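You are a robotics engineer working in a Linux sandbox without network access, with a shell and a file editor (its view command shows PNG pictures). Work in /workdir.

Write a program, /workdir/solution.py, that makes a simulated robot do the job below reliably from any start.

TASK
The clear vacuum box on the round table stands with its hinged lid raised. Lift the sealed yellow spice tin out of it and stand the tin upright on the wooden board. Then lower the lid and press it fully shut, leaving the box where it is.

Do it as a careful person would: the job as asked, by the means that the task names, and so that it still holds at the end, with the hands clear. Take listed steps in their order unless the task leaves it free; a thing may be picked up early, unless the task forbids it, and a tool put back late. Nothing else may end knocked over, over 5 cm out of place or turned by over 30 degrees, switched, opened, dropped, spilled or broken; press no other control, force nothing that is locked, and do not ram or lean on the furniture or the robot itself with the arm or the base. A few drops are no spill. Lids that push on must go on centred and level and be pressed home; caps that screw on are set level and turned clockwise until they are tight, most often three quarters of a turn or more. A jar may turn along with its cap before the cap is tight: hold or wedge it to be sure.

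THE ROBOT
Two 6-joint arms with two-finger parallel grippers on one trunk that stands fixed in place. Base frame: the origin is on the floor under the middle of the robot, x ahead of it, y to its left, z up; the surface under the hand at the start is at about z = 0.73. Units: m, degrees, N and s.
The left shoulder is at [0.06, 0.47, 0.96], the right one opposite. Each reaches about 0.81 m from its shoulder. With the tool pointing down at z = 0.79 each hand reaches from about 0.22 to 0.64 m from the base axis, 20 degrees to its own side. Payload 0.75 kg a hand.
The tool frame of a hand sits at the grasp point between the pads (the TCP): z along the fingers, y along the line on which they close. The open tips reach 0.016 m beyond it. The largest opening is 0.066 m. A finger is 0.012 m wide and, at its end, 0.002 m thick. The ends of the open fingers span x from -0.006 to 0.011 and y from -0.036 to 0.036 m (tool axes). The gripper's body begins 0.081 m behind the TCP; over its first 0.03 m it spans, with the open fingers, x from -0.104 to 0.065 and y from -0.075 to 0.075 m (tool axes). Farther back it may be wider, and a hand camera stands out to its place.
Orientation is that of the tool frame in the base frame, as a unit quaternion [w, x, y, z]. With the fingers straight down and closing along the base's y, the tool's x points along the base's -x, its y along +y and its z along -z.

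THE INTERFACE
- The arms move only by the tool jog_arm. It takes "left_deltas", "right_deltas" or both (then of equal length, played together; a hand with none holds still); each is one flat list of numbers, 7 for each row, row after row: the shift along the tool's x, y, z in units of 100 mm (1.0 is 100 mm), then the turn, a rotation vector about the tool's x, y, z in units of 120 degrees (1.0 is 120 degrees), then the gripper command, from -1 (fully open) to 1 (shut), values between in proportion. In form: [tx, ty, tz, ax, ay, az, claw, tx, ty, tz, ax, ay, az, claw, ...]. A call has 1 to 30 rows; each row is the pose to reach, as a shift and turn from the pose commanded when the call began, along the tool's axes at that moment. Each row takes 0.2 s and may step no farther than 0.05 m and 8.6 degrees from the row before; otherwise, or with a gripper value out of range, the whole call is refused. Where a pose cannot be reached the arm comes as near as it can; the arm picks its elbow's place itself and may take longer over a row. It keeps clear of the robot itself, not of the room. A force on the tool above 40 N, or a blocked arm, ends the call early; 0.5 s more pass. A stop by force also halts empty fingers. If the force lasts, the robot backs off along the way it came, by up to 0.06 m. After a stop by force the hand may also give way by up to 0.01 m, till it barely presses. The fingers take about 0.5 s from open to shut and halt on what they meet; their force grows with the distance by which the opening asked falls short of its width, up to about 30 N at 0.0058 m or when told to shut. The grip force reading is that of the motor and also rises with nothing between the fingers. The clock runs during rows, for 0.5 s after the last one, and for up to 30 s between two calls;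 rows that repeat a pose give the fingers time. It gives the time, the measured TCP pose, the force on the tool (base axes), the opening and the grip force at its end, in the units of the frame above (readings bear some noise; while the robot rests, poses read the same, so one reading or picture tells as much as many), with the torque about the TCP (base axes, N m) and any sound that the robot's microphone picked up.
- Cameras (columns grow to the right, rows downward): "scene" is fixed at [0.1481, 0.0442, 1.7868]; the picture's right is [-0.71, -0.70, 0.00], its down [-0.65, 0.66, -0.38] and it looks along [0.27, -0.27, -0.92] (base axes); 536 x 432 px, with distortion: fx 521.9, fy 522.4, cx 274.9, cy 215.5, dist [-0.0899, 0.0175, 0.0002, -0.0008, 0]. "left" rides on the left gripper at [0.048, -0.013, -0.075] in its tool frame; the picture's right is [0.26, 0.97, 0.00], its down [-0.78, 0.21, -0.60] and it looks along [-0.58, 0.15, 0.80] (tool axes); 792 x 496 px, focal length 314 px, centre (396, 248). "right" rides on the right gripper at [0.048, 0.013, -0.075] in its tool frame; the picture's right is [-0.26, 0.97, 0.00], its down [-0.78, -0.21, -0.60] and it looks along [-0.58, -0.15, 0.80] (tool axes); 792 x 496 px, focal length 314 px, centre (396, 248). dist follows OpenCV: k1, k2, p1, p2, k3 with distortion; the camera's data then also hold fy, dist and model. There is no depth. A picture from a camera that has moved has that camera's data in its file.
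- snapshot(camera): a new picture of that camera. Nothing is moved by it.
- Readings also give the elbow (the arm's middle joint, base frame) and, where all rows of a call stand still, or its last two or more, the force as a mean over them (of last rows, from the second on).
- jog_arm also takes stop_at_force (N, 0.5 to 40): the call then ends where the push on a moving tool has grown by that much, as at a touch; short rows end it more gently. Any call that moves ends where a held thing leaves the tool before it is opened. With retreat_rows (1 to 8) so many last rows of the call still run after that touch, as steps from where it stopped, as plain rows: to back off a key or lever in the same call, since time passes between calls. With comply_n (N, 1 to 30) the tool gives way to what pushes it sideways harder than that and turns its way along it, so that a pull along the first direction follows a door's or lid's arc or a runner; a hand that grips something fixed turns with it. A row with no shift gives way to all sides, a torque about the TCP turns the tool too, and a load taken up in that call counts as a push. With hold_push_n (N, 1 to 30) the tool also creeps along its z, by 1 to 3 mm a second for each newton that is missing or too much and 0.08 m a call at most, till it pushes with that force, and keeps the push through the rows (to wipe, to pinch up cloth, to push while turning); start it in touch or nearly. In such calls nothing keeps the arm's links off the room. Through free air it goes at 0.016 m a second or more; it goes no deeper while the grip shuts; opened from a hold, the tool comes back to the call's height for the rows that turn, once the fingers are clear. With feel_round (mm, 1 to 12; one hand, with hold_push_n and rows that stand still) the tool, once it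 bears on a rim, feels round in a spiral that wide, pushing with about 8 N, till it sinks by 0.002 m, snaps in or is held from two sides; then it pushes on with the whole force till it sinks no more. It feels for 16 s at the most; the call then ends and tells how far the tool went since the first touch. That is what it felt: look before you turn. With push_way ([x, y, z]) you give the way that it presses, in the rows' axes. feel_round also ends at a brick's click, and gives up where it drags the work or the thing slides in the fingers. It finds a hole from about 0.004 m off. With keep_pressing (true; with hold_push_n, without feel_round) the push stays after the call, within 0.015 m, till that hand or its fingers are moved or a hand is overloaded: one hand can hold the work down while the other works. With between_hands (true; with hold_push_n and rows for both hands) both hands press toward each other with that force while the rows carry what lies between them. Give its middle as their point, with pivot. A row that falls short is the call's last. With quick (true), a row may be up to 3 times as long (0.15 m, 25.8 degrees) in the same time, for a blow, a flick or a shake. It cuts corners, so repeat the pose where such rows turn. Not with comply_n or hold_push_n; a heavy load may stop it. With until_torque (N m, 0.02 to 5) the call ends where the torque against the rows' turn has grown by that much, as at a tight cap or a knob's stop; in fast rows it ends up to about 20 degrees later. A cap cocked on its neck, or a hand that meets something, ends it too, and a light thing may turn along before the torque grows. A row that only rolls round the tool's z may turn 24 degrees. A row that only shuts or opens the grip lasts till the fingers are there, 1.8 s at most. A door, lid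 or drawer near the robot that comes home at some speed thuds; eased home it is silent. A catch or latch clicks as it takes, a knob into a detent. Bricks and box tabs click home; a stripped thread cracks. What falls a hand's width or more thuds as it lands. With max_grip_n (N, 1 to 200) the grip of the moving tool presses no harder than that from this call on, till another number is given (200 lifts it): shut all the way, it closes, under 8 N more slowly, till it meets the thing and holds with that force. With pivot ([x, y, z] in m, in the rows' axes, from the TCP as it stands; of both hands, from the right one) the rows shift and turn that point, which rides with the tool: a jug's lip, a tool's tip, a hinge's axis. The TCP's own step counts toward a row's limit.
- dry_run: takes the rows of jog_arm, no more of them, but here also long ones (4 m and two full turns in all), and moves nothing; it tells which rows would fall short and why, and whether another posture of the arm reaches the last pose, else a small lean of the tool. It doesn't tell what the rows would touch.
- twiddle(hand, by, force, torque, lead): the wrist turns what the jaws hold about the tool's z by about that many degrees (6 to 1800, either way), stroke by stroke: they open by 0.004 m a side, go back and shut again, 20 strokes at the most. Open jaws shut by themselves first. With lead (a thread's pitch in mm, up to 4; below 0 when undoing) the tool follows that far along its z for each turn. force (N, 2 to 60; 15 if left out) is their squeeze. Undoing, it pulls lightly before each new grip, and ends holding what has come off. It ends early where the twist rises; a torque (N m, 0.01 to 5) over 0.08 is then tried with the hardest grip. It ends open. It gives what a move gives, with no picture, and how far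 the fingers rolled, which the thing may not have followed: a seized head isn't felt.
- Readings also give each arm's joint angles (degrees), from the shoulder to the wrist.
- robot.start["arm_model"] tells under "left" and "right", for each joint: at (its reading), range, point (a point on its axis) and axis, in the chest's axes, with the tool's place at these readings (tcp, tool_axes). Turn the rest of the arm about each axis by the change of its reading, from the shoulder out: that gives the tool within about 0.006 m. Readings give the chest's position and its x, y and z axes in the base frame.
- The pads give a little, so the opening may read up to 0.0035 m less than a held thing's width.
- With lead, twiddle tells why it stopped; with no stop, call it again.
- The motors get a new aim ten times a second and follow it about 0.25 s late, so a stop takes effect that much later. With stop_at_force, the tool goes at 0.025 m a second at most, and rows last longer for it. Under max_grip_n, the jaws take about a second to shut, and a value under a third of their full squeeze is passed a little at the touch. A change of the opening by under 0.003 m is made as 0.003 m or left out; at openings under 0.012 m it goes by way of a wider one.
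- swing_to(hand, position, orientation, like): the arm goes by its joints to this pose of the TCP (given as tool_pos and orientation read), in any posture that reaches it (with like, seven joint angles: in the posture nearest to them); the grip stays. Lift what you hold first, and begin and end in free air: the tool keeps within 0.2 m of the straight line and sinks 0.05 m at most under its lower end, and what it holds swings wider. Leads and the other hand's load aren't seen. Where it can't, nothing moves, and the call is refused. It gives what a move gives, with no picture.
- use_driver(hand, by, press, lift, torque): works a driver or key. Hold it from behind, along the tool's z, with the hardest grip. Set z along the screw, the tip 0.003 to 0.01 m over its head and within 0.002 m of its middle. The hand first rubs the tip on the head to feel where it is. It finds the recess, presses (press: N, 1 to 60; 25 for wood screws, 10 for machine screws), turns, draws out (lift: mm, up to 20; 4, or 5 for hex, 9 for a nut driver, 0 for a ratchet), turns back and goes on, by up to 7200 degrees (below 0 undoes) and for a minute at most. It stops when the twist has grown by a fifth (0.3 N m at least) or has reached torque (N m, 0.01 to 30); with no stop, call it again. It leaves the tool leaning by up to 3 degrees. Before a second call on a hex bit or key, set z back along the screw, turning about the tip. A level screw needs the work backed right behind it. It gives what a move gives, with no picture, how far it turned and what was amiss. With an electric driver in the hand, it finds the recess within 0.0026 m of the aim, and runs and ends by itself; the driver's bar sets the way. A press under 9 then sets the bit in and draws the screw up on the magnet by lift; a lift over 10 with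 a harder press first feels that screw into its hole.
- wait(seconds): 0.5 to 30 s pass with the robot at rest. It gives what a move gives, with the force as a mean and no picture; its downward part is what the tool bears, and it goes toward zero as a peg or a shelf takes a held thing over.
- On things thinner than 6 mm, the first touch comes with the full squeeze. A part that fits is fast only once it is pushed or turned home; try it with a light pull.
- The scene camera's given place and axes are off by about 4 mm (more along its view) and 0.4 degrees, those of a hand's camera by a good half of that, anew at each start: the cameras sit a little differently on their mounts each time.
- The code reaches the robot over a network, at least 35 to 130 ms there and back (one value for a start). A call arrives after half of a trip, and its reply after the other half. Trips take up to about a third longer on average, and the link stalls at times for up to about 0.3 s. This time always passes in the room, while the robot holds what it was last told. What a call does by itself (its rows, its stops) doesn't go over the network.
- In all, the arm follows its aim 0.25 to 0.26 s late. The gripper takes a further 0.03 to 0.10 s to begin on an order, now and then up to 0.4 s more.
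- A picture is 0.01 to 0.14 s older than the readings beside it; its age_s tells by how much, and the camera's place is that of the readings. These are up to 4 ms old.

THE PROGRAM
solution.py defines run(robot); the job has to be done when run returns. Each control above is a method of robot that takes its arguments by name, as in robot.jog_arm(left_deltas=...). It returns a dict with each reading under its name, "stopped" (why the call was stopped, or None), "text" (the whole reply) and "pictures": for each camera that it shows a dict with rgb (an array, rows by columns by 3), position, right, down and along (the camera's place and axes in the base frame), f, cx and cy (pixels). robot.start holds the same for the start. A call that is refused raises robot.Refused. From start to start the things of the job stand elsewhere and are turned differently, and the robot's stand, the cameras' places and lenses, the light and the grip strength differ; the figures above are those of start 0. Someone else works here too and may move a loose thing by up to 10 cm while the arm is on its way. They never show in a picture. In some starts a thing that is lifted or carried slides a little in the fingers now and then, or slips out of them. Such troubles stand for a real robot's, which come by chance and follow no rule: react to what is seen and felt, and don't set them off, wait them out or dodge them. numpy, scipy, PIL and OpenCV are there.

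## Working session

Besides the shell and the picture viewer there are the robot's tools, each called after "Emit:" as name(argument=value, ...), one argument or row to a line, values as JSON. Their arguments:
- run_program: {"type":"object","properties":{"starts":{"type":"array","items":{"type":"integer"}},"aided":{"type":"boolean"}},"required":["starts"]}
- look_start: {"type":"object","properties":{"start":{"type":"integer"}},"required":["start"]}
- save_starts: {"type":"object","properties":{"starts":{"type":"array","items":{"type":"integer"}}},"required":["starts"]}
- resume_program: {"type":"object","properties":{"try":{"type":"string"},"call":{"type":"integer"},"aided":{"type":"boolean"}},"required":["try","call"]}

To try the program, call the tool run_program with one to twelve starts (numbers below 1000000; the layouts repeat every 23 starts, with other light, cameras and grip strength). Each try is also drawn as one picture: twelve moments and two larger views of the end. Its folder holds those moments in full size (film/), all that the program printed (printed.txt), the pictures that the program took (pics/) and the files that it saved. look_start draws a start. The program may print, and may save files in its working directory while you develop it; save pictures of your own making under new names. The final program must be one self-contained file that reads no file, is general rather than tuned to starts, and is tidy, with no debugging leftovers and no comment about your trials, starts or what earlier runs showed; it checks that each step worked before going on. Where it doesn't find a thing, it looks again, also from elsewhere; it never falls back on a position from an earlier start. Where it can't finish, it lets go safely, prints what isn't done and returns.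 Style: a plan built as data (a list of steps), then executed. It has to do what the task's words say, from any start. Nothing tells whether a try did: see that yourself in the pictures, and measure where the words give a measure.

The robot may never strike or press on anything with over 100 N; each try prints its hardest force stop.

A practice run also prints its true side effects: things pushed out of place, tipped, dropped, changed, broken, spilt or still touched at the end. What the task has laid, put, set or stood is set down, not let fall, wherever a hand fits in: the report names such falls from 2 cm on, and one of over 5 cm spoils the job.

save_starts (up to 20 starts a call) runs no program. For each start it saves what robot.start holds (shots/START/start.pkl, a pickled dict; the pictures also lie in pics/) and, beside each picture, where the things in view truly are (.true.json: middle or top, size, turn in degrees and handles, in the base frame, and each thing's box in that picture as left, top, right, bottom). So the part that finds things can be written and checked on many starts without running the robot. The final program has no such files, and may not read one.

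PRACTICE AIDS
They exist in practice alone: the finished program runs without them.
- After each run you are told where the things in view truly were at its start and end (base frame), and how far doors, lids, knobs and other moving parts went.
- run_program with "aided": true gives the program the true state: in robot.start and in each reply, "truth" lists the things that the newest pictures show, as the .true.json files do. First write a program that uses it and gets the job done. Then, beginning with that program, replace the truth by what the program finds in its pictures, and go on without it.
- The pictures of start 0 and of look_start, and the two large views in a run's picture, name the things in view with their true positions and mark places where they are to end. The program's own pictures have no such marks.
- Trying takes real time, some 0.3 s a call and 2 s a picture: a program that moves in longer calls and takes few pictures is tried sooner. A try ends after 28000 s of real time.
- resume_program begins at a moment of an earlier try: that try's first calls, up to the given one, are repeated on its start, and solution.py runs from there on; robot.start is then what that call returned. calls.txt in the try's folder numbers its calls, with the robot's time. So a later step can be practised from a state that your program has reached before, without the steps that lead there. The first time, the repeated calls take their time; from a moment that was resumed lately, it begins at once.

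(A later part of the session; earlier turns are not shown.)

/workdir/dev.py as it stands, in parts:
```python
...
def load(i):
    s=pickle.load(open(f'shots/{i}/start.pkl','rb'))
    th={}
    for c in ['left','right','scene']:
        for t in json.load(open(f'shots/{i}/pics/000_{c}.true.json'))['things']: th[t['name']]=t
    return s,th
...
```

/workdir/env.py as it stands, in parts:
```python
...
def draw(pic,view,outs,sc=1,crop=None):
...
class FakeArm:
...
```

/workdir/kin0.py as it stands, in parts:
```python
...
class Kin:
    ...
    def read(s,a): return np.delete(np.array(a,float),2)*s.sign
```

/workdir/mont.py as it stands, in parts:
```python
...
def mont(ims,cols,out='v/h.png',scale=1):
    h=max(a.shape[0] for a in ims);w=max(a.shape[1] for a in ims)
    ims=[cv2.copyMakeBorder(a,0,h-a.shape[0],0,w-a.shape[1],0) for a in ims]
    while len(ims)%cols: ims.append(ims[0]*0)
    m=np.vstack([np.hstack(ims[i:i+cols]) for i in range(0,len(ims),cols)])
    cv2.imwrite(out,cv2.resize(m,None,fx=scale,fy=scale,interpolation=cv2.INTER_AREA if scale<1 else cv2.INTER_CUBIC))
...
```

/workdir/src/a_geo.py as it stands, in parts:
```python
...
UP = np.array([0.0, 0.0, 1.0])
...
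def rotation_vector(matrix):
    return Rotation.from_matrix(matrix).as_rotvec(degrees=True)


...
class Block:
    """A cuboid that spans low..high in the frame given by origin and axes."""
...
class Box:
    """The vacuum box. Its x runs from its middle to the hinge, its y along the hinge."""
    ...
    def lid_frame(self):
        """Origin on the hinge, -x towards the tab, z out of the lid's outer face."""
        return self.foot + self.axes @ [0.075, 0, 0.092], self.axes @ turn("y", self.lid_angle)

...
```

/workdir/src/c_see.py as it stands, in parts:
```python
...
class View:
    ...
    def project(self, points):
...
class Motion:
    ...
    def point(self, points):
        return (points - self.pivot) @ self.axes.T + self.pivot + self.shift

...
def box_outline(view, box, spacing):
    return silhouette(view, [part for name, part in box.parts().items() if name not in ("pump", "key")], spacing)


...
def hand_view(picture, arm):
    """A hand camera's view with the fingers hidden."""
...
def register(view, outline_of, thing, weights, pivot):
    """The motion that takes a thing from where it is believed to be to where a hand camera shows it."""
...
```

```bash
cd /workdir && cat src/c_see.py src/d_plan.py
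```

```text
# ---------------------------------------------------------------- seeing

# Weights on the logarithms of red, green and blue. Colour ratios do not depend on the light.
PALE, WARM, DARK = (-1, 1, 0), (0, 1, -1), (-0.5, -0.3, 0)
FINGER_HULL = [(0.008, 0, 0.016), (-0.006, 0, 0.016), (0.028, 0.004, -0.045), (0.028, 0.028, -0.045),
               (-0.028, 0.004, -0.045), (-0.028, 0.028, -0.045), (-0.02, 0.005, -0.075), (0.015, 0.03, -0.065)]
NUDGE = 0.001   # a second point this far along an edge gives the edge's direction


class View:
    """A picture and its camera. Outlines are arrays of (point, point just beyond) pairs."""

    def __init__(self, picture):
        self.position = np.array(picture["position"])
        self.axes = np.array([picture["right"], picture["down"], picture["along"]]).T
        self.focal = np.array([picture["f"], picture.get("fy", picture["f"])])
        self.centre = np.array([picture["cx"], picture["cy"]])
        self.distortion = np.array(picture.get("dist", np.zeros(5)), float)
        self.log = np.log(picture["rgb"].astype(np.float32) + 8)
        self.open = np.ones(self.log.shape[:2], np.float32)

    def project(self, points):
        local = (points - self.position) @ self.axes
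        depth = np.maximum(local[..., 2], 0.005)
        x, y = local[..., 0] / depth, local[..., 1] / depth
        k1, k2, p1, p2, k3 = self.distortion
        r2 = np.minimum(x * x + y * y, 2)
        gain = 1 + r2 * (k1 + r2 * (k2 + r2 * k3))
        return np.stack([x * gain + 2 * p1 * x * y + p2 * (r2 + 2 * x * x),
                         y * gain + 2 * p2 * x * y + p1 * (r2 + 2 * y * y)], -1) * self.focal + self.centre

    def move(self, motion):
        self.position, self.axes = motion.point(self.position), motion.axes @ self.axes

    def plan(self, image, height, cell=0.005):
        """The image laid out on a level plane around the robot, and the points of that plane."""
        x, y = np.meshgrid(np.arange(0.1, 0.95, cell), np.arange(-0.7, 0.7, cell))
        points = np.stack([x, y, np.full_like(x, height)], -1)
        return self.sample(image, self.project(points)), points

    def pixels(self, point, length):
        """How many pixels that length covers at the point."""
        return length * self.focal[0] / max((point - self.position) @ self.axes[:, 2], 0.02)

    @staticmethod
    def sample(image, pixels):
        flat = pixels.reshape(-1, pixels.shape[-2], 2).astype(np.float32)
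        values = cv2.remap(image, flat, None, cv2.INTER_LINEAR)
        return values.reshape(pixels.shape[:-1] + image.shape[2:])

    def cover(self, points, margin):
        """Mark what lies behind the hull of these points as hidden."""
        hull = cv2.convexHull(self.project(points).round().astype(np.int32))
        cv2.fillConvexPoly(self.open, hull, 0)
        cv2.polylines(self.open, [hull], True, 0, 2 * margin + 1)

    def shade(self, weights, blur):
        image = self.log if weights is None else self.log @ np.float32(weights)
        return cv2.GaussianBlur(image, (0, 0), blur)

    def trace(self, outline):
        """An outline's pixels and its unit normals there, pointing inwards."""
        pixels = self.project(outline)
        along = pixels[..., 1, :] - pixels[..., 0, :]
        along /= norm(along)[..., None] + 1e-9
        return pixels[..., 0, :], np.stack([along[..., 1], -along[..., 0]], -1)

    def rate(self, outlines, weights, blur, contrast):
        """How well each outline follows edges in the picture, up to 1.

        With colour weights, that shade must be higher inside; with None, any edge counts.
        """
        image = self.shade(weights, blur)
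        dx, dy = (cv2.Sobel(image, cv2.CV_32F, *order) * (2.5 * blur / 8) for order in ((1, 0), (0, 1)))
        pixels, normals = self.trace(outlines)
        if weights is None:
            field = cv2.GaussianBlur(np.dstack([(dx * dx - dy * dy).mean(2), 2 * (dx * dy).mean(2)]), (0, 0), blur)
            field /= norm(field)[..., None] + contrast ** 2
            normals = np.stack([normals[..., 0] ** 2 - normals[..., 1] ** 2, 2 * normals.prod(-1)], -1)
        else:
            field = np.dstack([dx, dy])
            field /= np.hypot(norm(field), contrast)[..., None]
        seen = self.sample(self.open, pixels)
        match = (self.sample(field, pixels) * normals).sum(-1)
        if weights is not None:
            match = match ** 3
        return (match * seen).sum(-1) / np.maximum(seen.sum(-1), 0.5 * seen.shape[-1])

    def fit(self, outline, weights, pivot, doubt, spans):
        """The rigid motion about the pivot that lays the outline on the nearest edges.

        `doubt` gives the expected size of the three turns and three shifts; 0 holds one fixed.
        """
        def motion(x):
            x = x * doubt
            return Motion(pivot, rotation_matrix(x[:3]), x[3:])

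        x = np.zeros(6)
        for span in spans:
            image = self.shade(weights, max(0.8, span / 6))
            pixels, normals = self.trace(motion(x).point(outline))
            offsets = np.linspace(-span, span, 41)
            probes = pixels[:, None] + offsets[:, None] * normals[:, None]
            rise = np.gradient(self.sample(image, probes), axis=1)
            rise = norm(rise) if weights is None else np.maximum(rise, 0)
            rise = rise * (1 - 0.5 * (offsets / span) ** 2)
            peak = rise.argmax(1)
            strength = rise.max(1) * (self.sample(self.open, probes).min(1) > 0.99) * (peak % 40 > 0)
            if np.count_nonzero(strength) < 12:
                break
            trust = np.sqrt(np.minimum(strength / np.median(strength[strength > 0]), 1))
            edges = probes[np.arange(len(peak)), peak]

            def misses(x):
                miss = ((self.project(motion(x).point(outline[:, 0])) - edges) * normals).sum(-1)
                return np.r_[trust * np.arcsinh(miss / (0.2 * span)) * 0.7, x]

            x = least_squares(misses, x, loss="soft_l1", max_nfev=12).x
        return motion(x)


@dataclass
class Motion:
    """A turn about a pivot, then a shift."""
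    pivot: np.ndarray
    axes: np.ndarray
    shift: np.ndarray

    def point(self, points):
        return (points - self.pivot) @ self.axes.T + self.pivot + self.shift

    def inverse(self):
        return Motion(self.pivot + self.shift, self.axes.T, -self.shift)

    def then(self, other):
        return Motion(self.pivot, other.axes @ self.axes, other.point(self.point(self.pivot)) - self.pivot)


def edge(first, second, spacing):
    """Outline of a straight edge."""
    length = norm(second - first)
    count = max(int(length / spacing), 1)
    points = first + ((np.arange(count) + 0.5) / count)[:, None] * (second - first)
    return np.stack([points, points + (second - first) * NUDGE / length], 1)


def silhouette(view, blocks, spacing, rounding=0.002):
    """Outline of the blocks taken together, as the camera sees them."""
    cores = [replace(b, low=np.add(b.low, rounding), high=np.subtract(b.high, rounding)).corners() for b in blocks]
    rings = [core[cv2.convexHull(view.project(core).astype(np.float32), clockwise=True, returnPoints=False)[:, 0]]
             for core in cores]
    pieces = []
    for ring in rings:
        outline = np.concatenate([edge(a, b, spacing) for a, b in zip(ring, np.roll(ring, -1, 0))])
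        outward = np.cross(outline[:, 0] - view.position, outline[:, 1] - outline[:, 0])
        outline += (rounding * outward / norm(outward)[:, None])[:, None]
        free = (outline[:, 0] - view.position) @ view.axes[:, 2] > 0.04
        for other in rings:
            if other is not ring:
                polygon = view.project(other).astype(np.float32)
                near = -view.pixels(outline[0, 0], 2 * rounding)
                free &= [cv2.pointPolygonTest(polygon, pixel, True) < near for pixel in view.project(outline[:, 0])]
        pieces.append(outline[free])
    return np.concatenate(pieces)


def box_outline(view, box, spacing):
    return silhouette(view, [part for name, part in box.parts().items() if name not in ("pump", "key")], spacing)


def board_outline(view, board, spacing):
    return silhouette(view, [board.block()], spacing, rounding=0.001)


def shifts(reach, step):
    """Level shifts on a grid."""
    ticks = np.arange(-reach, reach + step / 2, step)
    return np.array([(x, y, 0) for x in ticks for y in ticks])


def blobs(view, image, height, size, count):
    """Points on a level plane where the image has its strongest patches of about that size."""
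    flat, points = view.plan(image * view.open, height)
    sigma = size / 0.005 / 3
    response = cv2.GaussianBlur(flat, (0, 0), sigma) - 0.7 * cv2.GaussianBlur(flat, (0, 0), 2.5 * sigma)
    peaks = (response == cv2.dilate(response, np.ones((int(2 * sigma) + 1,) * 2))) & (response > 0.02)
    return points[peaks][np.argsort(-response[peaks])[:count]]


def locate(view, guesses, outline_of, weights, reach):
    """Lay the best of the guessed things, shifted within the reach, on the picture; also its rating."""
    grid = shifts(reach, 0.012)
    blur = view.pixels(guesses[0].foot, 0.006)
    best = []
    for guess in guesses:
        ratings = view.rate(outline_of(view, guess, 0.02) + grid[:, None, None], weights, blur, 0.08)
        best.append((ratings.max(), replace(guess, foot=guess.foot + grid[ratings.argmax()])))
    fitted = []
    for _, thing in sorted(best, key=lambda pair: -pair[0])[:5]:
        for span in (0.02, 0.008):
            span = view.pixels(thing.foot, span)
            motion = view.fit(outline_of(view, thing, 0.008), weights, thing.foot, (0, 0, 10, 0.02, 0.02, 0),
                              (span, 0.7 * span))
            thing = replace(thing, foot=motion.point(thing.foot), heading=thing.heading + rotation_vector(motion.axes)[2])
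        fitted.append((view.rate(outline_of(view, thing, 0.008), weights, blur / 2, 0.08), thing))
    return max(fitted, key=lambda pair: pair[0])


def above_cloth(view, weights):
    """By how much each pixel's shade exceeds that of the table cloth."""
    image = view.shade(weights, 1.5)
    flat, points = view.plan(np.dstack([image, view.open]), TABLE_Z)
    near = (flat[..., 1] > 0.99) & (norm(points[..., :2] - [0.5, -0.1]) < 0.3)
    return image - np.median(flat[near, 0])


def find_box(view):
    lit = above_cloth(view, DARK) < 0.1
    pale = np.clip(above_cloth(view, PALE) / 0.3, 0, 1) * lit
    guesses = [Box(spot * [1, 1, 0] + TABLE_Z * UP, heading)
               for spot in blobs(view, pale, TABLE_Z + 0.08, 0.18, 3) for heading in range(-180, 180, 12)]
    return locate(view, guesses, box_outline, PALE, 0.072) if guesses else (0, None)


def find_board(view):
    warm = np.clip(above_cloth(view, WARM) / 0.25, 0, 1)
    guesses = [Board(spot, heading) for spot in blobs(view, warm, TABLE_Z, 0.12, 4) for heading in range(0, 180, 12)]
    return locate(view, guesses, board_outline, WARM, 0.06) if guesses else (0, None)


def cover_robot(view, arms):
    """Hide the arms and the platform in a view of the scene camera."""
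    view.cover(PLATFORM.corners(), 3)
    cube = np.array(list(product((-1, 1), repeat=3))) * 0.85
    for arm in arms:
        elbow, wrist, position, axes = arm.chain(arm.now)
        for ends in ((arm.shoulder, elbow), (elbow, wrist), (wrist, position - 0.1 * axes[:, 2])):
            view.cover((np.array(ends)[:, None] + 0.04 * cube).reshape(-1, 3), 2)
        for *centre, radius in hand_spheres(arm.opening):
            view.cover(position + axes @ centre + (radius + 0.012) * cube, 2)


def finger_outline(arm):
    """The edges that the hand's camera sees at the tips of the open fingers, in the tool frame."""
    mirror = np.array([1, -arm.side, 1])
    chains = np.array(FINGER_EDGES) * mirror
    outline = np.concatenate([edge(a, b, 0.0012) for chain in chains for a, b in zip(chain, chain[1:])])
    return outline if arm.side < 0 else outline[:, ::-1]


def hand_view(picture, arm):
    """A hand camera's view with the fingers hidden."""
    view = View(picture)
    gap = arm.opening / 2
    for side in (1, -1):
        finger = [(x, side * (gap + y), z) for x, y, z in FINGER_HULL]
        view.cover(arm.position + np.array(finger) @ arm.axes.T, 10)
    return view


def register(view, outline_of, thing, weights, pivot):
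    """The motion that takes a thing from where it is believed to be to where a hand camera shows it."""
    swings = np.array(list(product(np.arange(-9, 9.1), np.arange(-9, 9.1), (-6, -3, 0, 3, 6)))) @ view.axes.T
    turns = rotation_matrix(swings)
    outline = outline_of(view, thing, 0.006)
    ratings = view.rate((outline - view.position) @ transposed(turns)[:, None] + view.position, weights, 4, 0.08)
    swing = Motion(view.position, turns[ratings.argmax()], np.zeros(3))
    rough = Motion(pivot, swing.axes, swing.point(pivot) - pivot)
    view.move(rough.inverse())
    total = rough.inverse()
    for spans in ((20, 14, 10), (7, 4)):
        fine = view.fit(outline_of(view, thing, 0.003), weights, pivot, (3, 3, 3, 0.015, 0.015, 0.015), spans).inverse()
        view.move(fine)
        total = total.then(fine)
    return view.rate(outline_of(view, thing, 0.003), weights, 2, 0.08), total


# ---------------------------------------------------------------- planning

AMPLE = 0.022          # clearance beyond which more is no better
GRASP_HEIGHT = 0.018   # of the TCP over the tin's middle
HOVER, LIFT = 0.05, 0.095


def surroundings(box):
    """Fixed things to keep off. A fingertip may come closer to the table than to the rest."""
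    return [replace(TABLE, origin=-0.012 * UP), PLATFORM, *box.solids().values()]


def grasp_point(tin):
    return tin.middle + GRASP_HEIGHT * tin.axes[:, 2]


def stations(point, axes):
    """Where the TCP stops over a grasp or release: there, hovering, lifted, and looking on."""
    back = -axes[..., 2]
    level_back = back * [1, 1, 0]
    return (point + 0 * back, point + HOVER * back, point + LIFT * UP + 0.03 * level_back,
            point + 0.12 * UP + 0.16 * level_back)


@dataclass
class Transfer:
    """One arm's way to take the tin and put it down as `goal`."""
    arm: Arm
    pick_axes: np.ndarray
    put_axes: np.ndarray
    goal: Tin
    score: float


def rate_holds(arm, tin, holds, blocks):
    """Tool axes, posture and score (clearance, less a price for strained joints) of each hold."""
    axes = tin.axes @ holds
    postures = np.array([arm.joints(point, axes) for point in stations(grasp_point(tin), axes)])
    slack = arm.slack(postures).min(0)
    usable = (slack > 0) & (np.ptp(postures, axis=0).max(-1) < 50) & (axes[..., 2, 2] < -0.2)
    score = np.full(slack.shape, -1.0)
    clearance = arm.clearance(postures[:, usable], hand_spheres(FULL_OPENING), blocks).min(0)
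    score[usable] = np.minimum(clearance, AMPLE) + 0.05 * np.minimum(clearance, 0.05) \
        - 0.0002 * np.maximum(10 - slack[usable], 0)
    return axes, postures[0], score


def plan_transfer(arms, tin, goal, blocks):
    """The best single transfer of the tin to the goal, or None."""
    tilts = np.arange(10, 56, 2.5) if tin.upright else np.arange(40, 141, 5.0)
    tilt, roll, spin = np.meshgrid(tilts, [0, 180], np.arange(0, 360, 4), indexing="ij")
    holds = tool_axes(spin, tilt, roll)
    best = None
    for arm in arms:
        pick_axes, pick_joints, pick = rate_holds(arm, tin, holds, blocks)
        if pick.max() < 0:
            continue
        put_axes, put_joints, put = rate_holds(arm, goal, holds, blocks)
        travel = np.abs(pick_joints[..., None, 3:] - put_joints[..., None, :, 3:]).sum(-1)
        score = np.minimum(pick[..., None], put[..., None, :]) + 0.1 * (pick[..., None] + put[..., None, :]) \
            - 0.00002 * travel - 0.00003 * tilt[..., None]
        i, j, k, m = np.unravel_index(score.argmax(), score.shape)
        if min(pick[i, j, k], put[i, j, m]) > 0.003 and (best is None or score.max() > best.score):
            best = Transfer(arm, pick_axes[i, j, k], put_axes[i, j, m], goal, score.max())
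    return best


def plan_route(arm, target, spheres, blocks):
    """Postures from here to the target posture that keep clear, directly or by one detour."""
    def legs(via):
        share = np.linspace(0, 1, 16)[1:, None]
        via = via[..., None, :]
        return np.concatenate([arm.now + share * (via - arm.now), via + share * (target - via)], -2)

    wanted = min(0.03, arm.clearance(np.array([arm.now, target]), spheres, blocks).min() - 0.003)
    middle = (arm.now + target) / 2
    if arm.clearance(legs(middle), spheres, blocks).min() >= wanted:
        return legs(middle)
    random = np.random.default_rng(0)
    share, reach = random.uniform(0, 1, (2, 500, 1))
    vias = arm.now + share * (target - arm.now) + reach * random.normal(0, [14, 20, 20, 10, 15, 10], (500, 6))
    routes = legs(vias[arm.slack(vias) > 0])
    shortfall = np.maximum(wanted - arm.clearance(routes, spheres, blocks).min(-1), 0)
    length = norm(np.diff(arm.pose(routes)[0], axis=1)).sum(-1) + 0.001 * norm(np.diff(routes, axis=1)).sum(-1)
    best = np.argmin(length + 100 * shortfall)
    if shortfall[best] > 0.012:
        raise Trouble(f"no clear way for the {arm.hand} arm")
    return routes[best]
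```

```bash
cd /workdir && cat dbg.py e1.py env.py dev.py mont.py t7.py t8.py; ls runs; nproc; free -g
```

```text
import pickle, time as _time
np.set_printoptions(precision=4,suppress=True,linewidth=170)
def truth_things(reply):
    th={t['name']:t for t in reply['truth']}
    l=th['vacuum box lid']; a=np.array(l['axis']); a/=norm(a); b=np.cross(a,UP)
    box=Box(np.r_[(np.array(l['pivot'])-.075*b)[:2],.73],np.degrees(np.arctan2(b[1],b[0])))
    bd=th['cheese board']
    return box,Board(np.r_[bd['centre'][:2],.73],bd['yaw']),Tin(np.array(th['spice tin']['centre']),np.eye(3))
def run(robot):
    arms=[Arm(robot,h) for h in HANDS]
    box,board,tin=truth_things(robot.start); blocks=surroundings(box); data=[]
    def snap(c,tag,arm=None):
        r=robot.snapshot(camera=c); data.append(dict(tag=tag,cam=c,pic=r['pictures'][c],truth=r['truth'],box=box.__dict__,q=None if arm is None else arm.now,pose=None if arm is None else (arm.position,arm.axes)))
    sp=hand_spheres(.066)
    for a in arms:
        q=a.now; a.anchor(); print(a.now-q,a.follow(plan_route(a,a.parked,sp,blocks)),a.now-a.parked)
    snap('scene','parked')
    goal=Tin(board.foot+[0,0,.047],np.eye(3))
    for a in arms:
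        tr=plan_transfer([a],tin,goal,blocks)
        if tr is None or tr.score<.012:
            tr2=plan_transfer([a],tin,Tin(np.array([.36,-.06-.1*a.side+0,.765]) if a.side>0 else np.array([.28,.25,.9]),np.eye(3)),blocks)
            if tr2 is None or tr2.score<.008: continue
            tr=tr2
        R=tr.pick_axes; st=stations(grasp_point(tin),R)
        print(a.hand,'score',tr.score,'tilt',np.degrees(np.arccos(-R[2,2])),'q',a.joints(st[0],R))
        print(a.follow(plan_route(a,a.joints(st[3],R),sp,blocks)),((a.position-st[3])*1000).round(1),a.force); snap(a.hand,'look',a)
        print(a.glide(st[2],R),((a.position-st[2])*1000).round(1),a.force); snap(a.hand,'lift',a)
        print(a.glide(st[1]+.008*UP,R),((a.position-st[1]-.008*UP)*1000).round(1),a.force)
        print(a.glide(st[1]+.008*UP,R,within=.001),((a.position-st[1]-.008*UP)*1000).round(1),a.force); snap(a.hand,'hover',a); snap('scene','hover',a)
        print(a.glide(st[3],R),((a.position-st[3])*1000).round(1),a.force)
        if tr.goal is goal:
            R=tr.put_axes; st=stations(grasp_point(goal),R)
            print(a.follow(plan_route(a,a.joints(st[2],R),sp,blocks)),((a.position-st[2])*1000).round(1),a.force); snap(a.hand,'board',a)
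        for hd,ti,ro,back,up in ((0,15,0,.12,.22),(35*a.side+10,25,0,.13,.14),(45*a.side,0,180,.16,.2),(20+50*a.side,35,0,.18,.16)):
            R=tool_axes(box.heading+hd,ti,ro); P=tin.middle+up*UP-back*turn('z',box.heading+hd)[:,0]; q=a.joints(P,R)
            if a.slack(q)>0 and a.clearance(q,sp,blocks)>.03:
                a.follow(plan_route(a,q,sp,blocks)); snap(a.hand,'extra',a)
        print(a.follow(plan_route(a,a.parked,sp,blocks)))
    pickle.dump(data,open('data.pkl','wb'))
import os
for f in ('a_geo','b_arm','c_see','d_plan'): exec(open(f'/workdir/src/{f}.py').read())
import pickle,json,time,glob,sys
from mont import mont
from dev import load
np.set_printoptions(precision=4,suppress=True,linewidth=170)
class FakeRobot:
    def __init__(s,start): s.start=start
def truth(th):
    l=th['vacuum box lid']; a=np.array(l['axis']); a/=norm(a); b=np.cross(a,UP); bd=th['cheese board']
    return Box(np.r_[(np.array(l['pivot'])-.075*b)[:2],.73],np.degrees(np.arctan2(b[1],b[0]))),Board(np.r_[bd['centre'][:2],.73],bd['yaw'])
def draw(pic,view,outs,sc=1,crop=None):
    im=(255*(pic['rgb'][...,::-1]/255.)**.7).astype('uint8'); im=cv2.resize(im,None,fx=sc,fy=sc,interpolation=cv2.INTER_CUBIC)
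    m=cv2.resize(view.open,None,fx=sc,fy=sc)<.5; im[m]=im[m]*[1,.8,.8]+[30*0,0,0]
    for o,col in zip(outs,[(0,255,0),(0,0,255),(255,255,0),(255,0,255)]):
        px,n=view.trace(o)
        for p,d in zip(px,n):
            if np.abs(p).max()<3000:
                q=((p+.5)*sc-.5); cv2.line(im,tuple((q*16).astype(int)),tuple(((q-d*3)*16).astype(int)),col,1,cv2.LINE_AA,4)
    if crop is not None:
        c=view.project(crop[0])*sc; im=cv2.getRectSubPix(im,(crop[1],crop[1]),(float(c[0]),float(c[1])))
    return im
class FakeArm:
    def __init__(s,hand,pose,opening=.066): s.hand=hand; s.side=-1 if hand=='left' else 1; s.position,s.axes=pose; s.opening=opening
def pic_of(path):
    p=json.load(open(path+'.json')); p['rgb']=cv2.imread(path+'.png')[...,::-1].copy(); return p
def arm_of(p,hand):
    sd=1 if hand=='right' else -1
    C=np.array([[-.26*sd,.97,0],[-.78,-.21*sd,-.6],[-.58,-.15*sd,.8]]).T
    u,_,vt=np.linalg.svd(np.array([p['right'],p['down'],p['along']]).T@C.T); R=u@vt
    return FakeArm(hand,(np.array(p['position'])-R@[.048,.013*sd,-.075],R))
import json,pickle,numpy as np,cv2
from scipy.spatial.transform import Rotation as Rot
def load(i):
    s=pickle.load(open(f'shots/{i}/start.pkl','rb'))
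    th={}
    for c in ['left','right','scene']:
        for t in json.load(open(f'shots/{i}/pics/000_{c}.true.json'))['things']: th[t['name']]=t
    return s,th
def proj(p,X):
    R=np.array([p['right'],p['down'],p['along']]); c=(np.asarray(X)-p['position'])@R.T
    x=c[...,:2]/c[...,2:]
    if 'dist' in p:
        k1,k2,p1,p2,k3=p['dist']; r2=(x**2).sum(-1,keepdims=True)
        u,v=x[...,:1],x[...,1:]
        x=x*(1+k1*r2+k2*r2**2+k3*r2**3)+np.concatenate([2*p1*u*v+p2*(r2+2*u*u),p1*(r2+2*v*v)+2*p2*u*v],-1)
    return x*[p['f'],p.get('fy',p['f'])]+[p['cx'],p['cy']]
def boardpts(b):
    y=np.radians(b['yaw']);u=np.array([np.cos(y),np.sin(y),0]);v=np.array([-np.sin(y),np.cos(y),0])
    return np.array([b['centre']+s*.09*u+t*.05*v+[0,0,z] for s in(-1,1) for t in(-1,1) for z in(-.006,.006)])
import sys,cv2,numpy as np
def mont(ims,cols,out='v/h.png',scale=1):
    h=max(a.shape[0] for a in ims);w=max(a.shape[1] for a in ims)
    ims=[cv2.copyMakeBorder(a,0,h-a.shape[0],0,w-a.shape[1],0) for a in ims]
    while len(ims)%cols: ims.append(ims[0]*0)
    m=np.vstack([np.hstack(ims[i:i+cols]) for i in range(0,len(ims),cols)])
    cv2.imwrite(out,cv2.resize(m,None,fx=scale,fy=scale,interpolation=cv2.INTER_AREA if scale<1 else cv2.INTER_CUBIC))
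if __name__=='__main__':
    mont([cv2.imread(f) for f in sys.argv[3:]],int(sys.argv[1]),scale=float(sys.argv[2]))
exec(open('env.py').read())
ims=[]
for i in range(int(sys.argv[1]),int(sys.argv[2])):
    s,th=load(i); B,D=truth(th); p=s['pictures']['scene']; v=View(p); t=time.time()
    cover_robot(v,[Arm(FakeRobot(s),h) for h in HANDS])
    r,b=find_box(v); r2,d=find_board(v)
    print(i,f'box {r:.2f}',np.round((b.foot-B.foot)[:2]*1000),f'{(b.heading-B.heading+180)%360-180:.1f}',f'| board {r2:.2f}',np.round((d.foot-D.foot)[:2]*1000),f'{(d.heading-D.heading+90)%180-90:.1f}  {time.time()-t:.1f}s')
    ims.append(draw(p,v,[box_outline(v,b,.008),board_outline(v,d,.008)],2.5,(B.foot+.08*UP,530)))
mont(ims[:6],3)
exec(open('env.py').read())
ims=[]
items=[(pic_of(f'runs/005_start8/pics/{n}_left'),'left',replace(truth(load(8)[1])[0],lid_angle=la)) for n,la in (('002',90),('052',0))]
for r,tag in [('007_start0','look'),('007_start13','hover')]:
    d=[d for d in pickle.load(open(f'runs/{r}/data.pkl','rb')) if d['tag']==tag and d['cam']!='scene'][0]
    items.append((d['pic'],d['cam'],Box(**d['box'])))
for p,h,B in items:
    a=arm_of(p,h); v=hand_view(p,a); t=time.time()
    r,m=register(v,box_outline,B,PALE,a.position)
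    print(f'{r:.2f}',rotation_vector(m.axes),(m.point(a.position)-a.position)*1000,time.time()-t)
    ims.append(draw(p,v,[box_outline(v,B,.004)]))
mont(ims,2)
003_start0
004_start0
005_start8
006_start0
006_start3
006_start8
007_start0
007_start1
007_start13
008_start17
008_start21
008_start22
008_start35
008_start6
008_start8
2
               total        used        free      shared  buff/cache   available
Mem:               3           0           3           0           0           3
Swap:              0           0           0
```

```bash
cd /workdir && cat > t9.py <<'E'
exec(open('env.py').read())
for r in sorted(glob.glob('runs/00[78]*')):
    D=pickle.load(open(r+'/data.pkl','rb'))
    print(r,[(d['tag'],d['cam']) for d in D])
D=pickle.load(open('runs/008_start8/data.pkl','rb'))
print(json.dumps(D[1]['truth'],indent=0)[:3000])
ims=[d['pic']['rgb'][...,::-1] for d in D if d['cam']!='scene'][:4]
mont(ims,2)
E
python3 t9.py
```

```text
runs/007_start0 [('parked', 'scene'), ('look', 'right'), ('lift', 'right'), ('hover', 'right'), ('hover', 'scene'), ('board', 'right')]
runs/007_start1 [('parked', 'scene'), ('look', 'left'), ('lift', 'left'), ('hover', 'left'), ('hover', 'scene'), ('look', 'right'), ('lift', 'right'), ('hover', 'right'), ('hover', 'scene')]
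runs/007_start13 [('parked', 'scene'), ('look', 'left'), ('lift', 'left'), ('hover', 'left'), ('hover', 'scene'), ('board', 'left')]
runs/008_start17 [('parked', 'scene'), ('look', 'left'), ('lift', 'left'), ('hover', 'left'), ('hover', 'scene'), ('extra', 'left'), ('extra', 'left'), ('extra', 'left')]
runs/008_start21 [('parked', 'scene'), ('look', 'left'), ('lift', 'left'), ('hover', 'left'), ('hover', 'scene'), ('extra', 'left'), ('extra', 'left'), ('extra', 'left'), ('look', 'right'), ('lift', 'right'), ('hover', 'right'), ('hover', 'scene'), ('board', 'right'), ('extra', 'right'), ('extra', 'right'), ('extra', 'right')]
runs/008_start22 [('parked', 'scene'), ('look', 'right'), ('lift', 'right'), ('hover', 'right'), ('hover', 'scene'), ('board', 'right'), ('extra', 'right'), ('extra', 'right'), ('extra', 'right')]
runs/008_start35 [('parked', 'scene'), ('look', 'right'), ('lift', 'right'), ('hover', 'right'), ('hover', 'scene'), ('board', 'right'), ('extra', 'right'), ('extra', 'right'), ('extra', 'right')]
runs/008_start6 [('parked', 'scene'), ('look', 'left'), ('lift', 'left'), ('hover', 'left'), ('hover', 'scene'), ('extra', 'left'), ('extra', 'left'), ('extra', 'left'), ('extra', 'left'), ('look', 'right'), ('lift', 'right'), ('hover', 'right'), ('hover', 'scene'), ('extra', 'right'), ('extra', 'right')]
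runs/008_start8 [('parked', 'scene'), ('look', 'left'), ('lift', 'left'), ('hover', 'left'), ('hover', 'scene'), ('board', 'left'), ('extra', 'left'), ('extra', 'left'), ('extra', 'left')]
[
{
"name": "spice tin",
"centre": [
0.436,
0.3,
0.771
],
"size": [
0.052,
0.052,
0.07
],
"yaw": -90.0,
"tilt": 0,
"foot_top_z": [
0.736,
0.806
]
},
{
"name": "cheese board",
"centre": [
0.378,
-0.045,
0.736
],
"size": [
0.18,
0.1,
0.012
],
"yaw": -162.0,
"tilt": 0,
"foot_top_z": [
0.73,
0.742
]
},
{
"name": "vacuum box lid",
"centre": [
0.503,
0.301,
0.899
],
"handles": [
[
0.503,
0.3,
0.985
]
],
"moves": "turns",
"axis": [
0.0,
1.0,
0.0
],
"pivot": [
0.511,
0.3,
0.822
],
"now": 90.0,
"shut_open": [
0.0,
90.0
]
},
{
"name": "vacuum box",
"centre": [
0.436,
0.275,
0.767
],
"size": [
0.23,
0.15,
0.075
],
"yaw": -90.0,
"tilt": 0,
"foot_top_z": [
0.73,
0.805
]
},
{
"name": "vacuum box pump",
"centre": [
0.551,
0.34,
0.887
],
"handles": [
[
0.564,
0.34,
0.887
]
],
"moves": "slides",
"axis": [
-1.0,
0.0,
0.0
],
"now": -0.0,
"shut_open": [
0.0,
0.028
]
}
]
```

View /workdir/v/h.png

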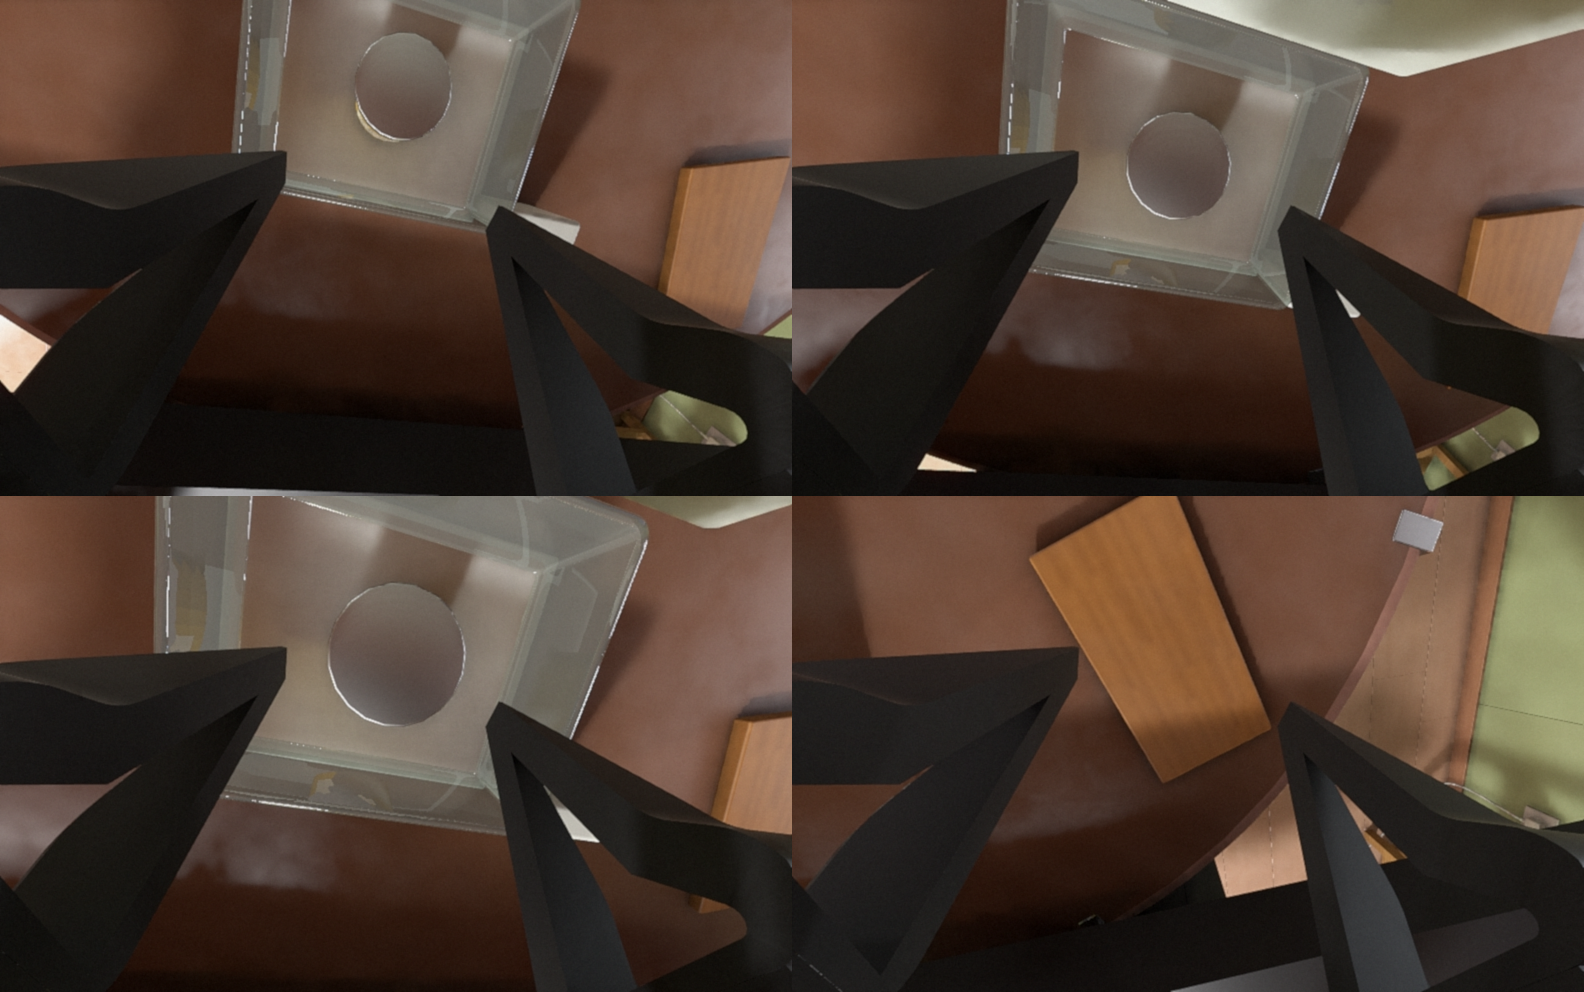

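```bash
cd /workdir && cat > t9.py <<'E'
exec(open('env.py').read())
ims=[]
for r in ['008_start8','008_start21']:
    D=pickle.load(open(f'runs/{r}/data.pkl','rb'))
    ims+=[(255*(d['pic']['rgb'][...,::-1]/255.)**.7).astype('uint8') for d in D if d['tag']=='extra'][:3]
mont(ims,2)
E
python3 t9.py
```

```text
(no output)
```

View /workdir/v/h.png

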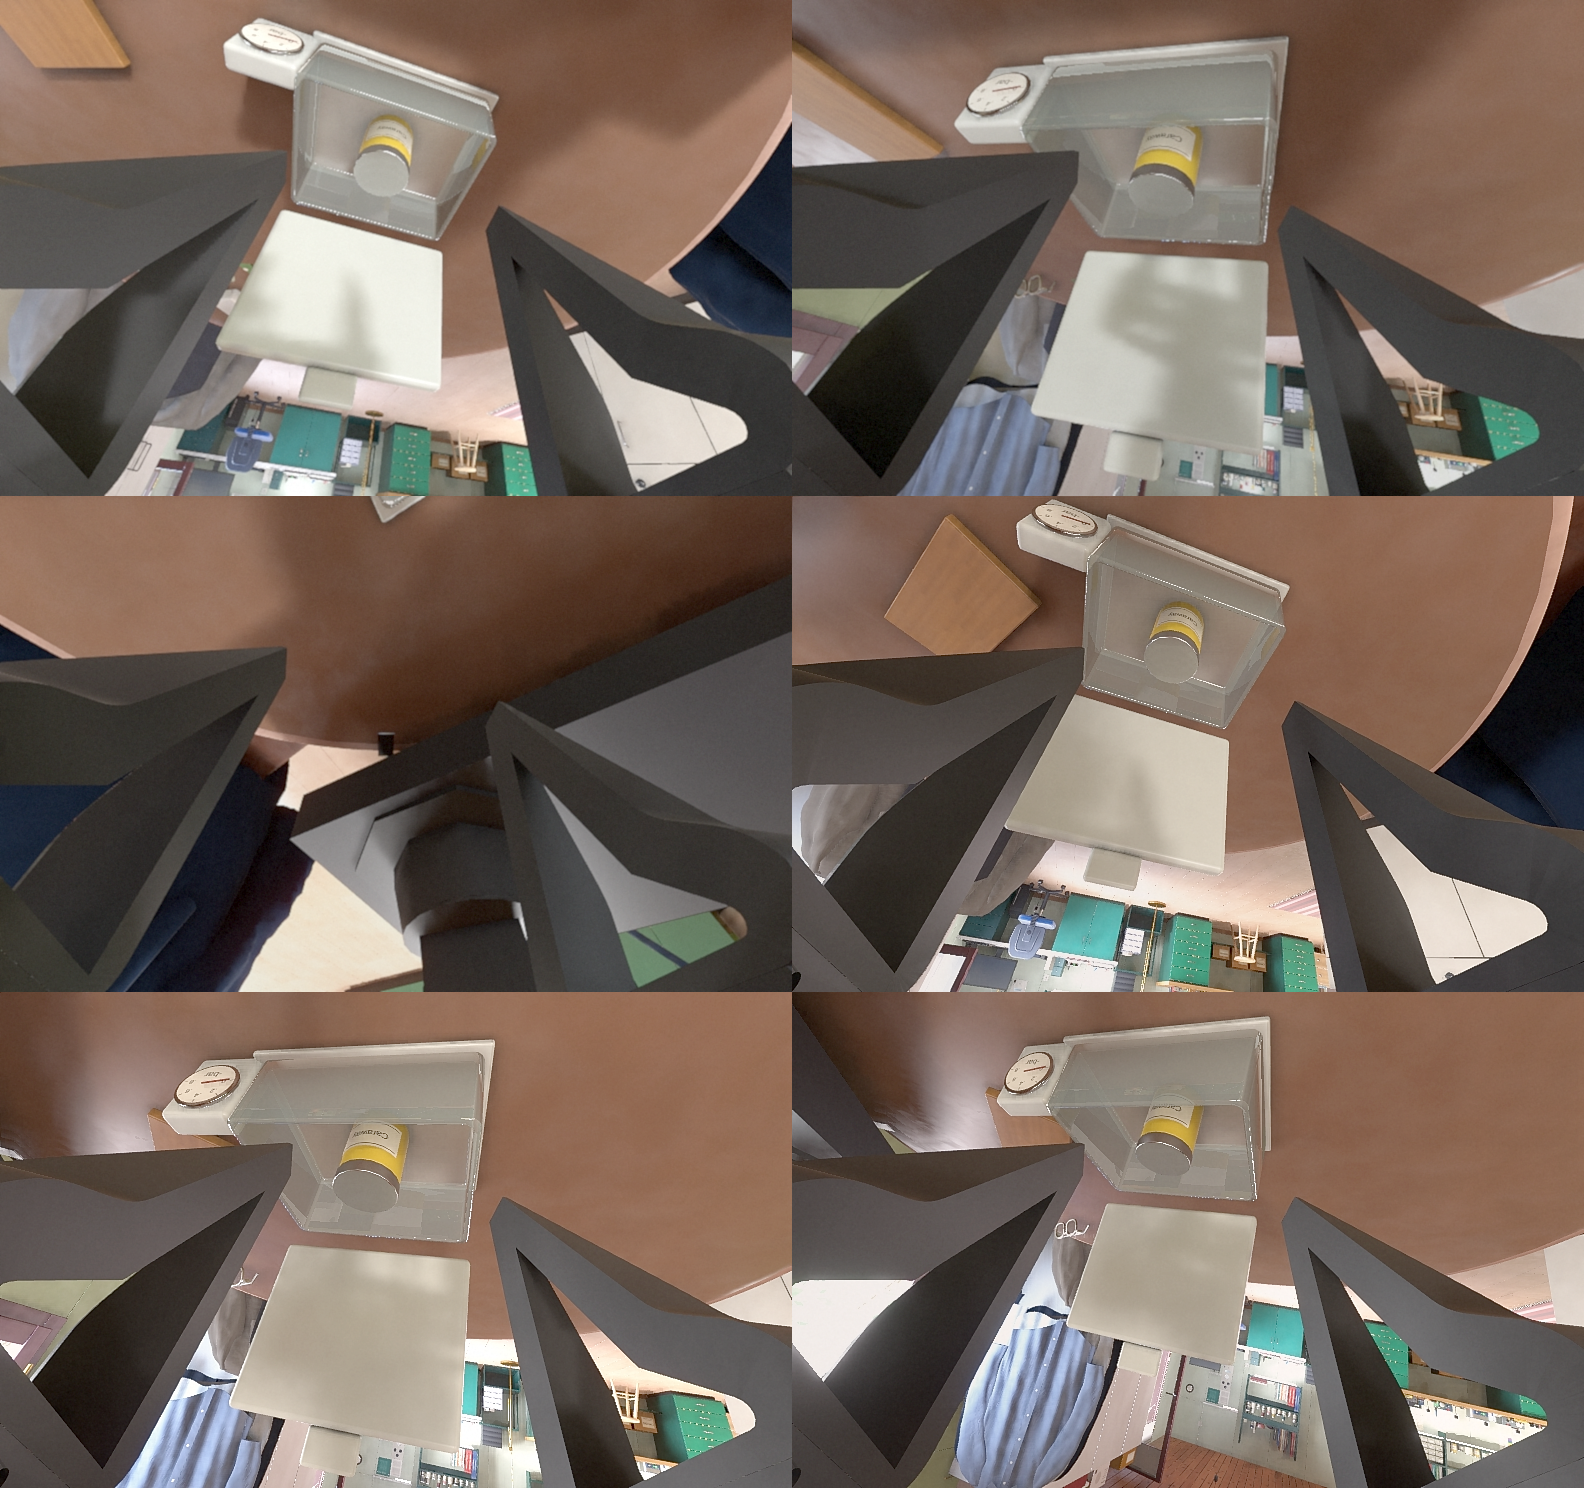

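```bash
cd /workdir && cat > t10.py <<'E'
exec(open('env.py').read())
P0=dict(ta=.086,tb=.071,th=.075,g0=-.075,g1=-.055,ga=-.14,gz0=.02,gz1=.07,ll=.15,la=.09,lt=.016,tl=.175,tw=.02,tz0=-.013,tz1=-.003,bh=.006,lz=0.0,l0=0.0)
P=dict(P0)
def parts(self):
    body, lid = (self.foot, self.axes), self.lid_frame(); p=P
    return {"tub": Block(*body, (-p['tb'], -p['ta'], 0), (p['tb'], p['ta'], p['th'])),
            "base": Block(*body, (-0.075, -0.09, 0), (0.075, 0.09, p['bh'])),
            "gauge": Block(*body, (p['g0'], p['ga'], p['gz0']), (p['g1'], -0.08, p['gz1'])),
            "lid": Block(*lid, (-p['ll'], -p['la'], -p['lt']), (p['l0'], p['la'], p['lz'])),
            "tab": Block(*lid, (-p['tl'], -p['tw'], p['tz0']), (-0.14, p['tw'], p['tz1'])),
            "pump": Block(*lid, (-0.083, 0.022, 0), (-0.047, 0.058, 0.054)),
            "key": Block(*lid, (-0.113, -0.058, 0), (-0.097, -0.042, 0.007))}
Box.parts=parts
V=[]
for r in sorted(glob.glob('runs/008*')):
    for d in pickle.load(open(r+'/data.pkl','rb')):
        if d['tag']=='extra':
            a=FakeArm(d['cam'],d['pose']); v=hand_view(d['pic'],a); B=Box(**d['box'])
            px=v.project(B.foot+.05*UP)
            if not (100<px[0]<700 and 30<px[1]<400): continue
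            rt,m=register(v,box_outline,B,PALE,a.position)
            print(r,d['cam'],f'{rt:.2f}',rotation_vector(m.axes),(m.point(a.position)-a.position)*1000)
            V.append((d,v,B,rt))
pickle.dump([(d,v.position,v.axes,rt) for d,v,B,rt in V],open('v/reg.pkl','wb'))
mont([draw(d['pic'],v,[box_outline(v,B,.004)],2,(B.foot+.1*UP,800)) for d,v,B,rt in V[:4]],2)
E
python3 t10.py
```

```text
runs/008_start17 left 0.61 [-1.4967 -2.5889 -3.4237] [-4.8683  3.9817  0.7498]
runs/008_start17 left 0.51 [-4.2836 -5.262  -2.7274] [ -2.8884   3.2031 -15.9784]
runs/008_start17 left 0.49 [-1.0186 -3.0096 -2.0337] [ 0.4019 -2.2751 -4.4352]
runs/008_start21 left 0.57 [-2.9289  0.9641  3.1595] [-6.5973 11.2994 -6.3594]
runs/008_start21 left 0.49 [-6.28    0.8656  2.4655] [  3.4276  10.5786 -20.1598]
runs/008_start21 left 0.47 [-3.6788  2.3911  3.0694] [ 3.7414  4.1569 -6.8221]
runs/008_start21 right 0.53 [-1.0717 -5.4645  4.2385] [-8.3781 13.3855 -6.1088]
runs/008_start21 right 0.52 [ 1.1532 -4.1717  4.9034] [-11.3305  10.6011  -4.0981]
runs/008_start22 right 0.58 [-0.6533 -0.5134  0.2044] [ -1.0501  -2.4537 -10.4703]
runs/008_start22 right 0.51 [-0.0833 -0.2869 -1.0898] [ 1.76   -1.3027 -5.8846]
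runs/008_start35 right 0.58 [ 0.9659 -0.9574 -3.3377] [ -4.3408  -1.1023 -10.2033]
runs/008_start35 right 0.50 [ 1.0753 -0.022  -4.5471] [-3.1945  3.9547 -5.3511]
runs/008_start6 left 0.62 [-2.4845  0.2383  1.5733] [-10.0386  13.961   -0.4045]
runs/008_start6 left 0.43 [-1.0934  0.8407  2.4744] [-3.3596  3.5746 -1.8421]
runs/008_start6 left 0.44 [-3.1466  1.014   2.0642] [  0.9432   7.7915 -10.0678]
runs/008_start6 right 0.56 [-2.118  -1.4491  1.9034] [-5.2333  2.9009 -8.5564]
runs/008_start6 right 0.50 [-0.5186 -1.344   1.2502] [-2.1752 -0.2415 -7.1218]
runs/008_start8 left 0.63 [-2.5849 -0.789   1.1298] [-13.2183   1.2906  -4.0453]
runs/008_start8 left 0.49 [-3.184  -4.6245  1.7377] [ -4.6492   4.1429 -19.0918]
```

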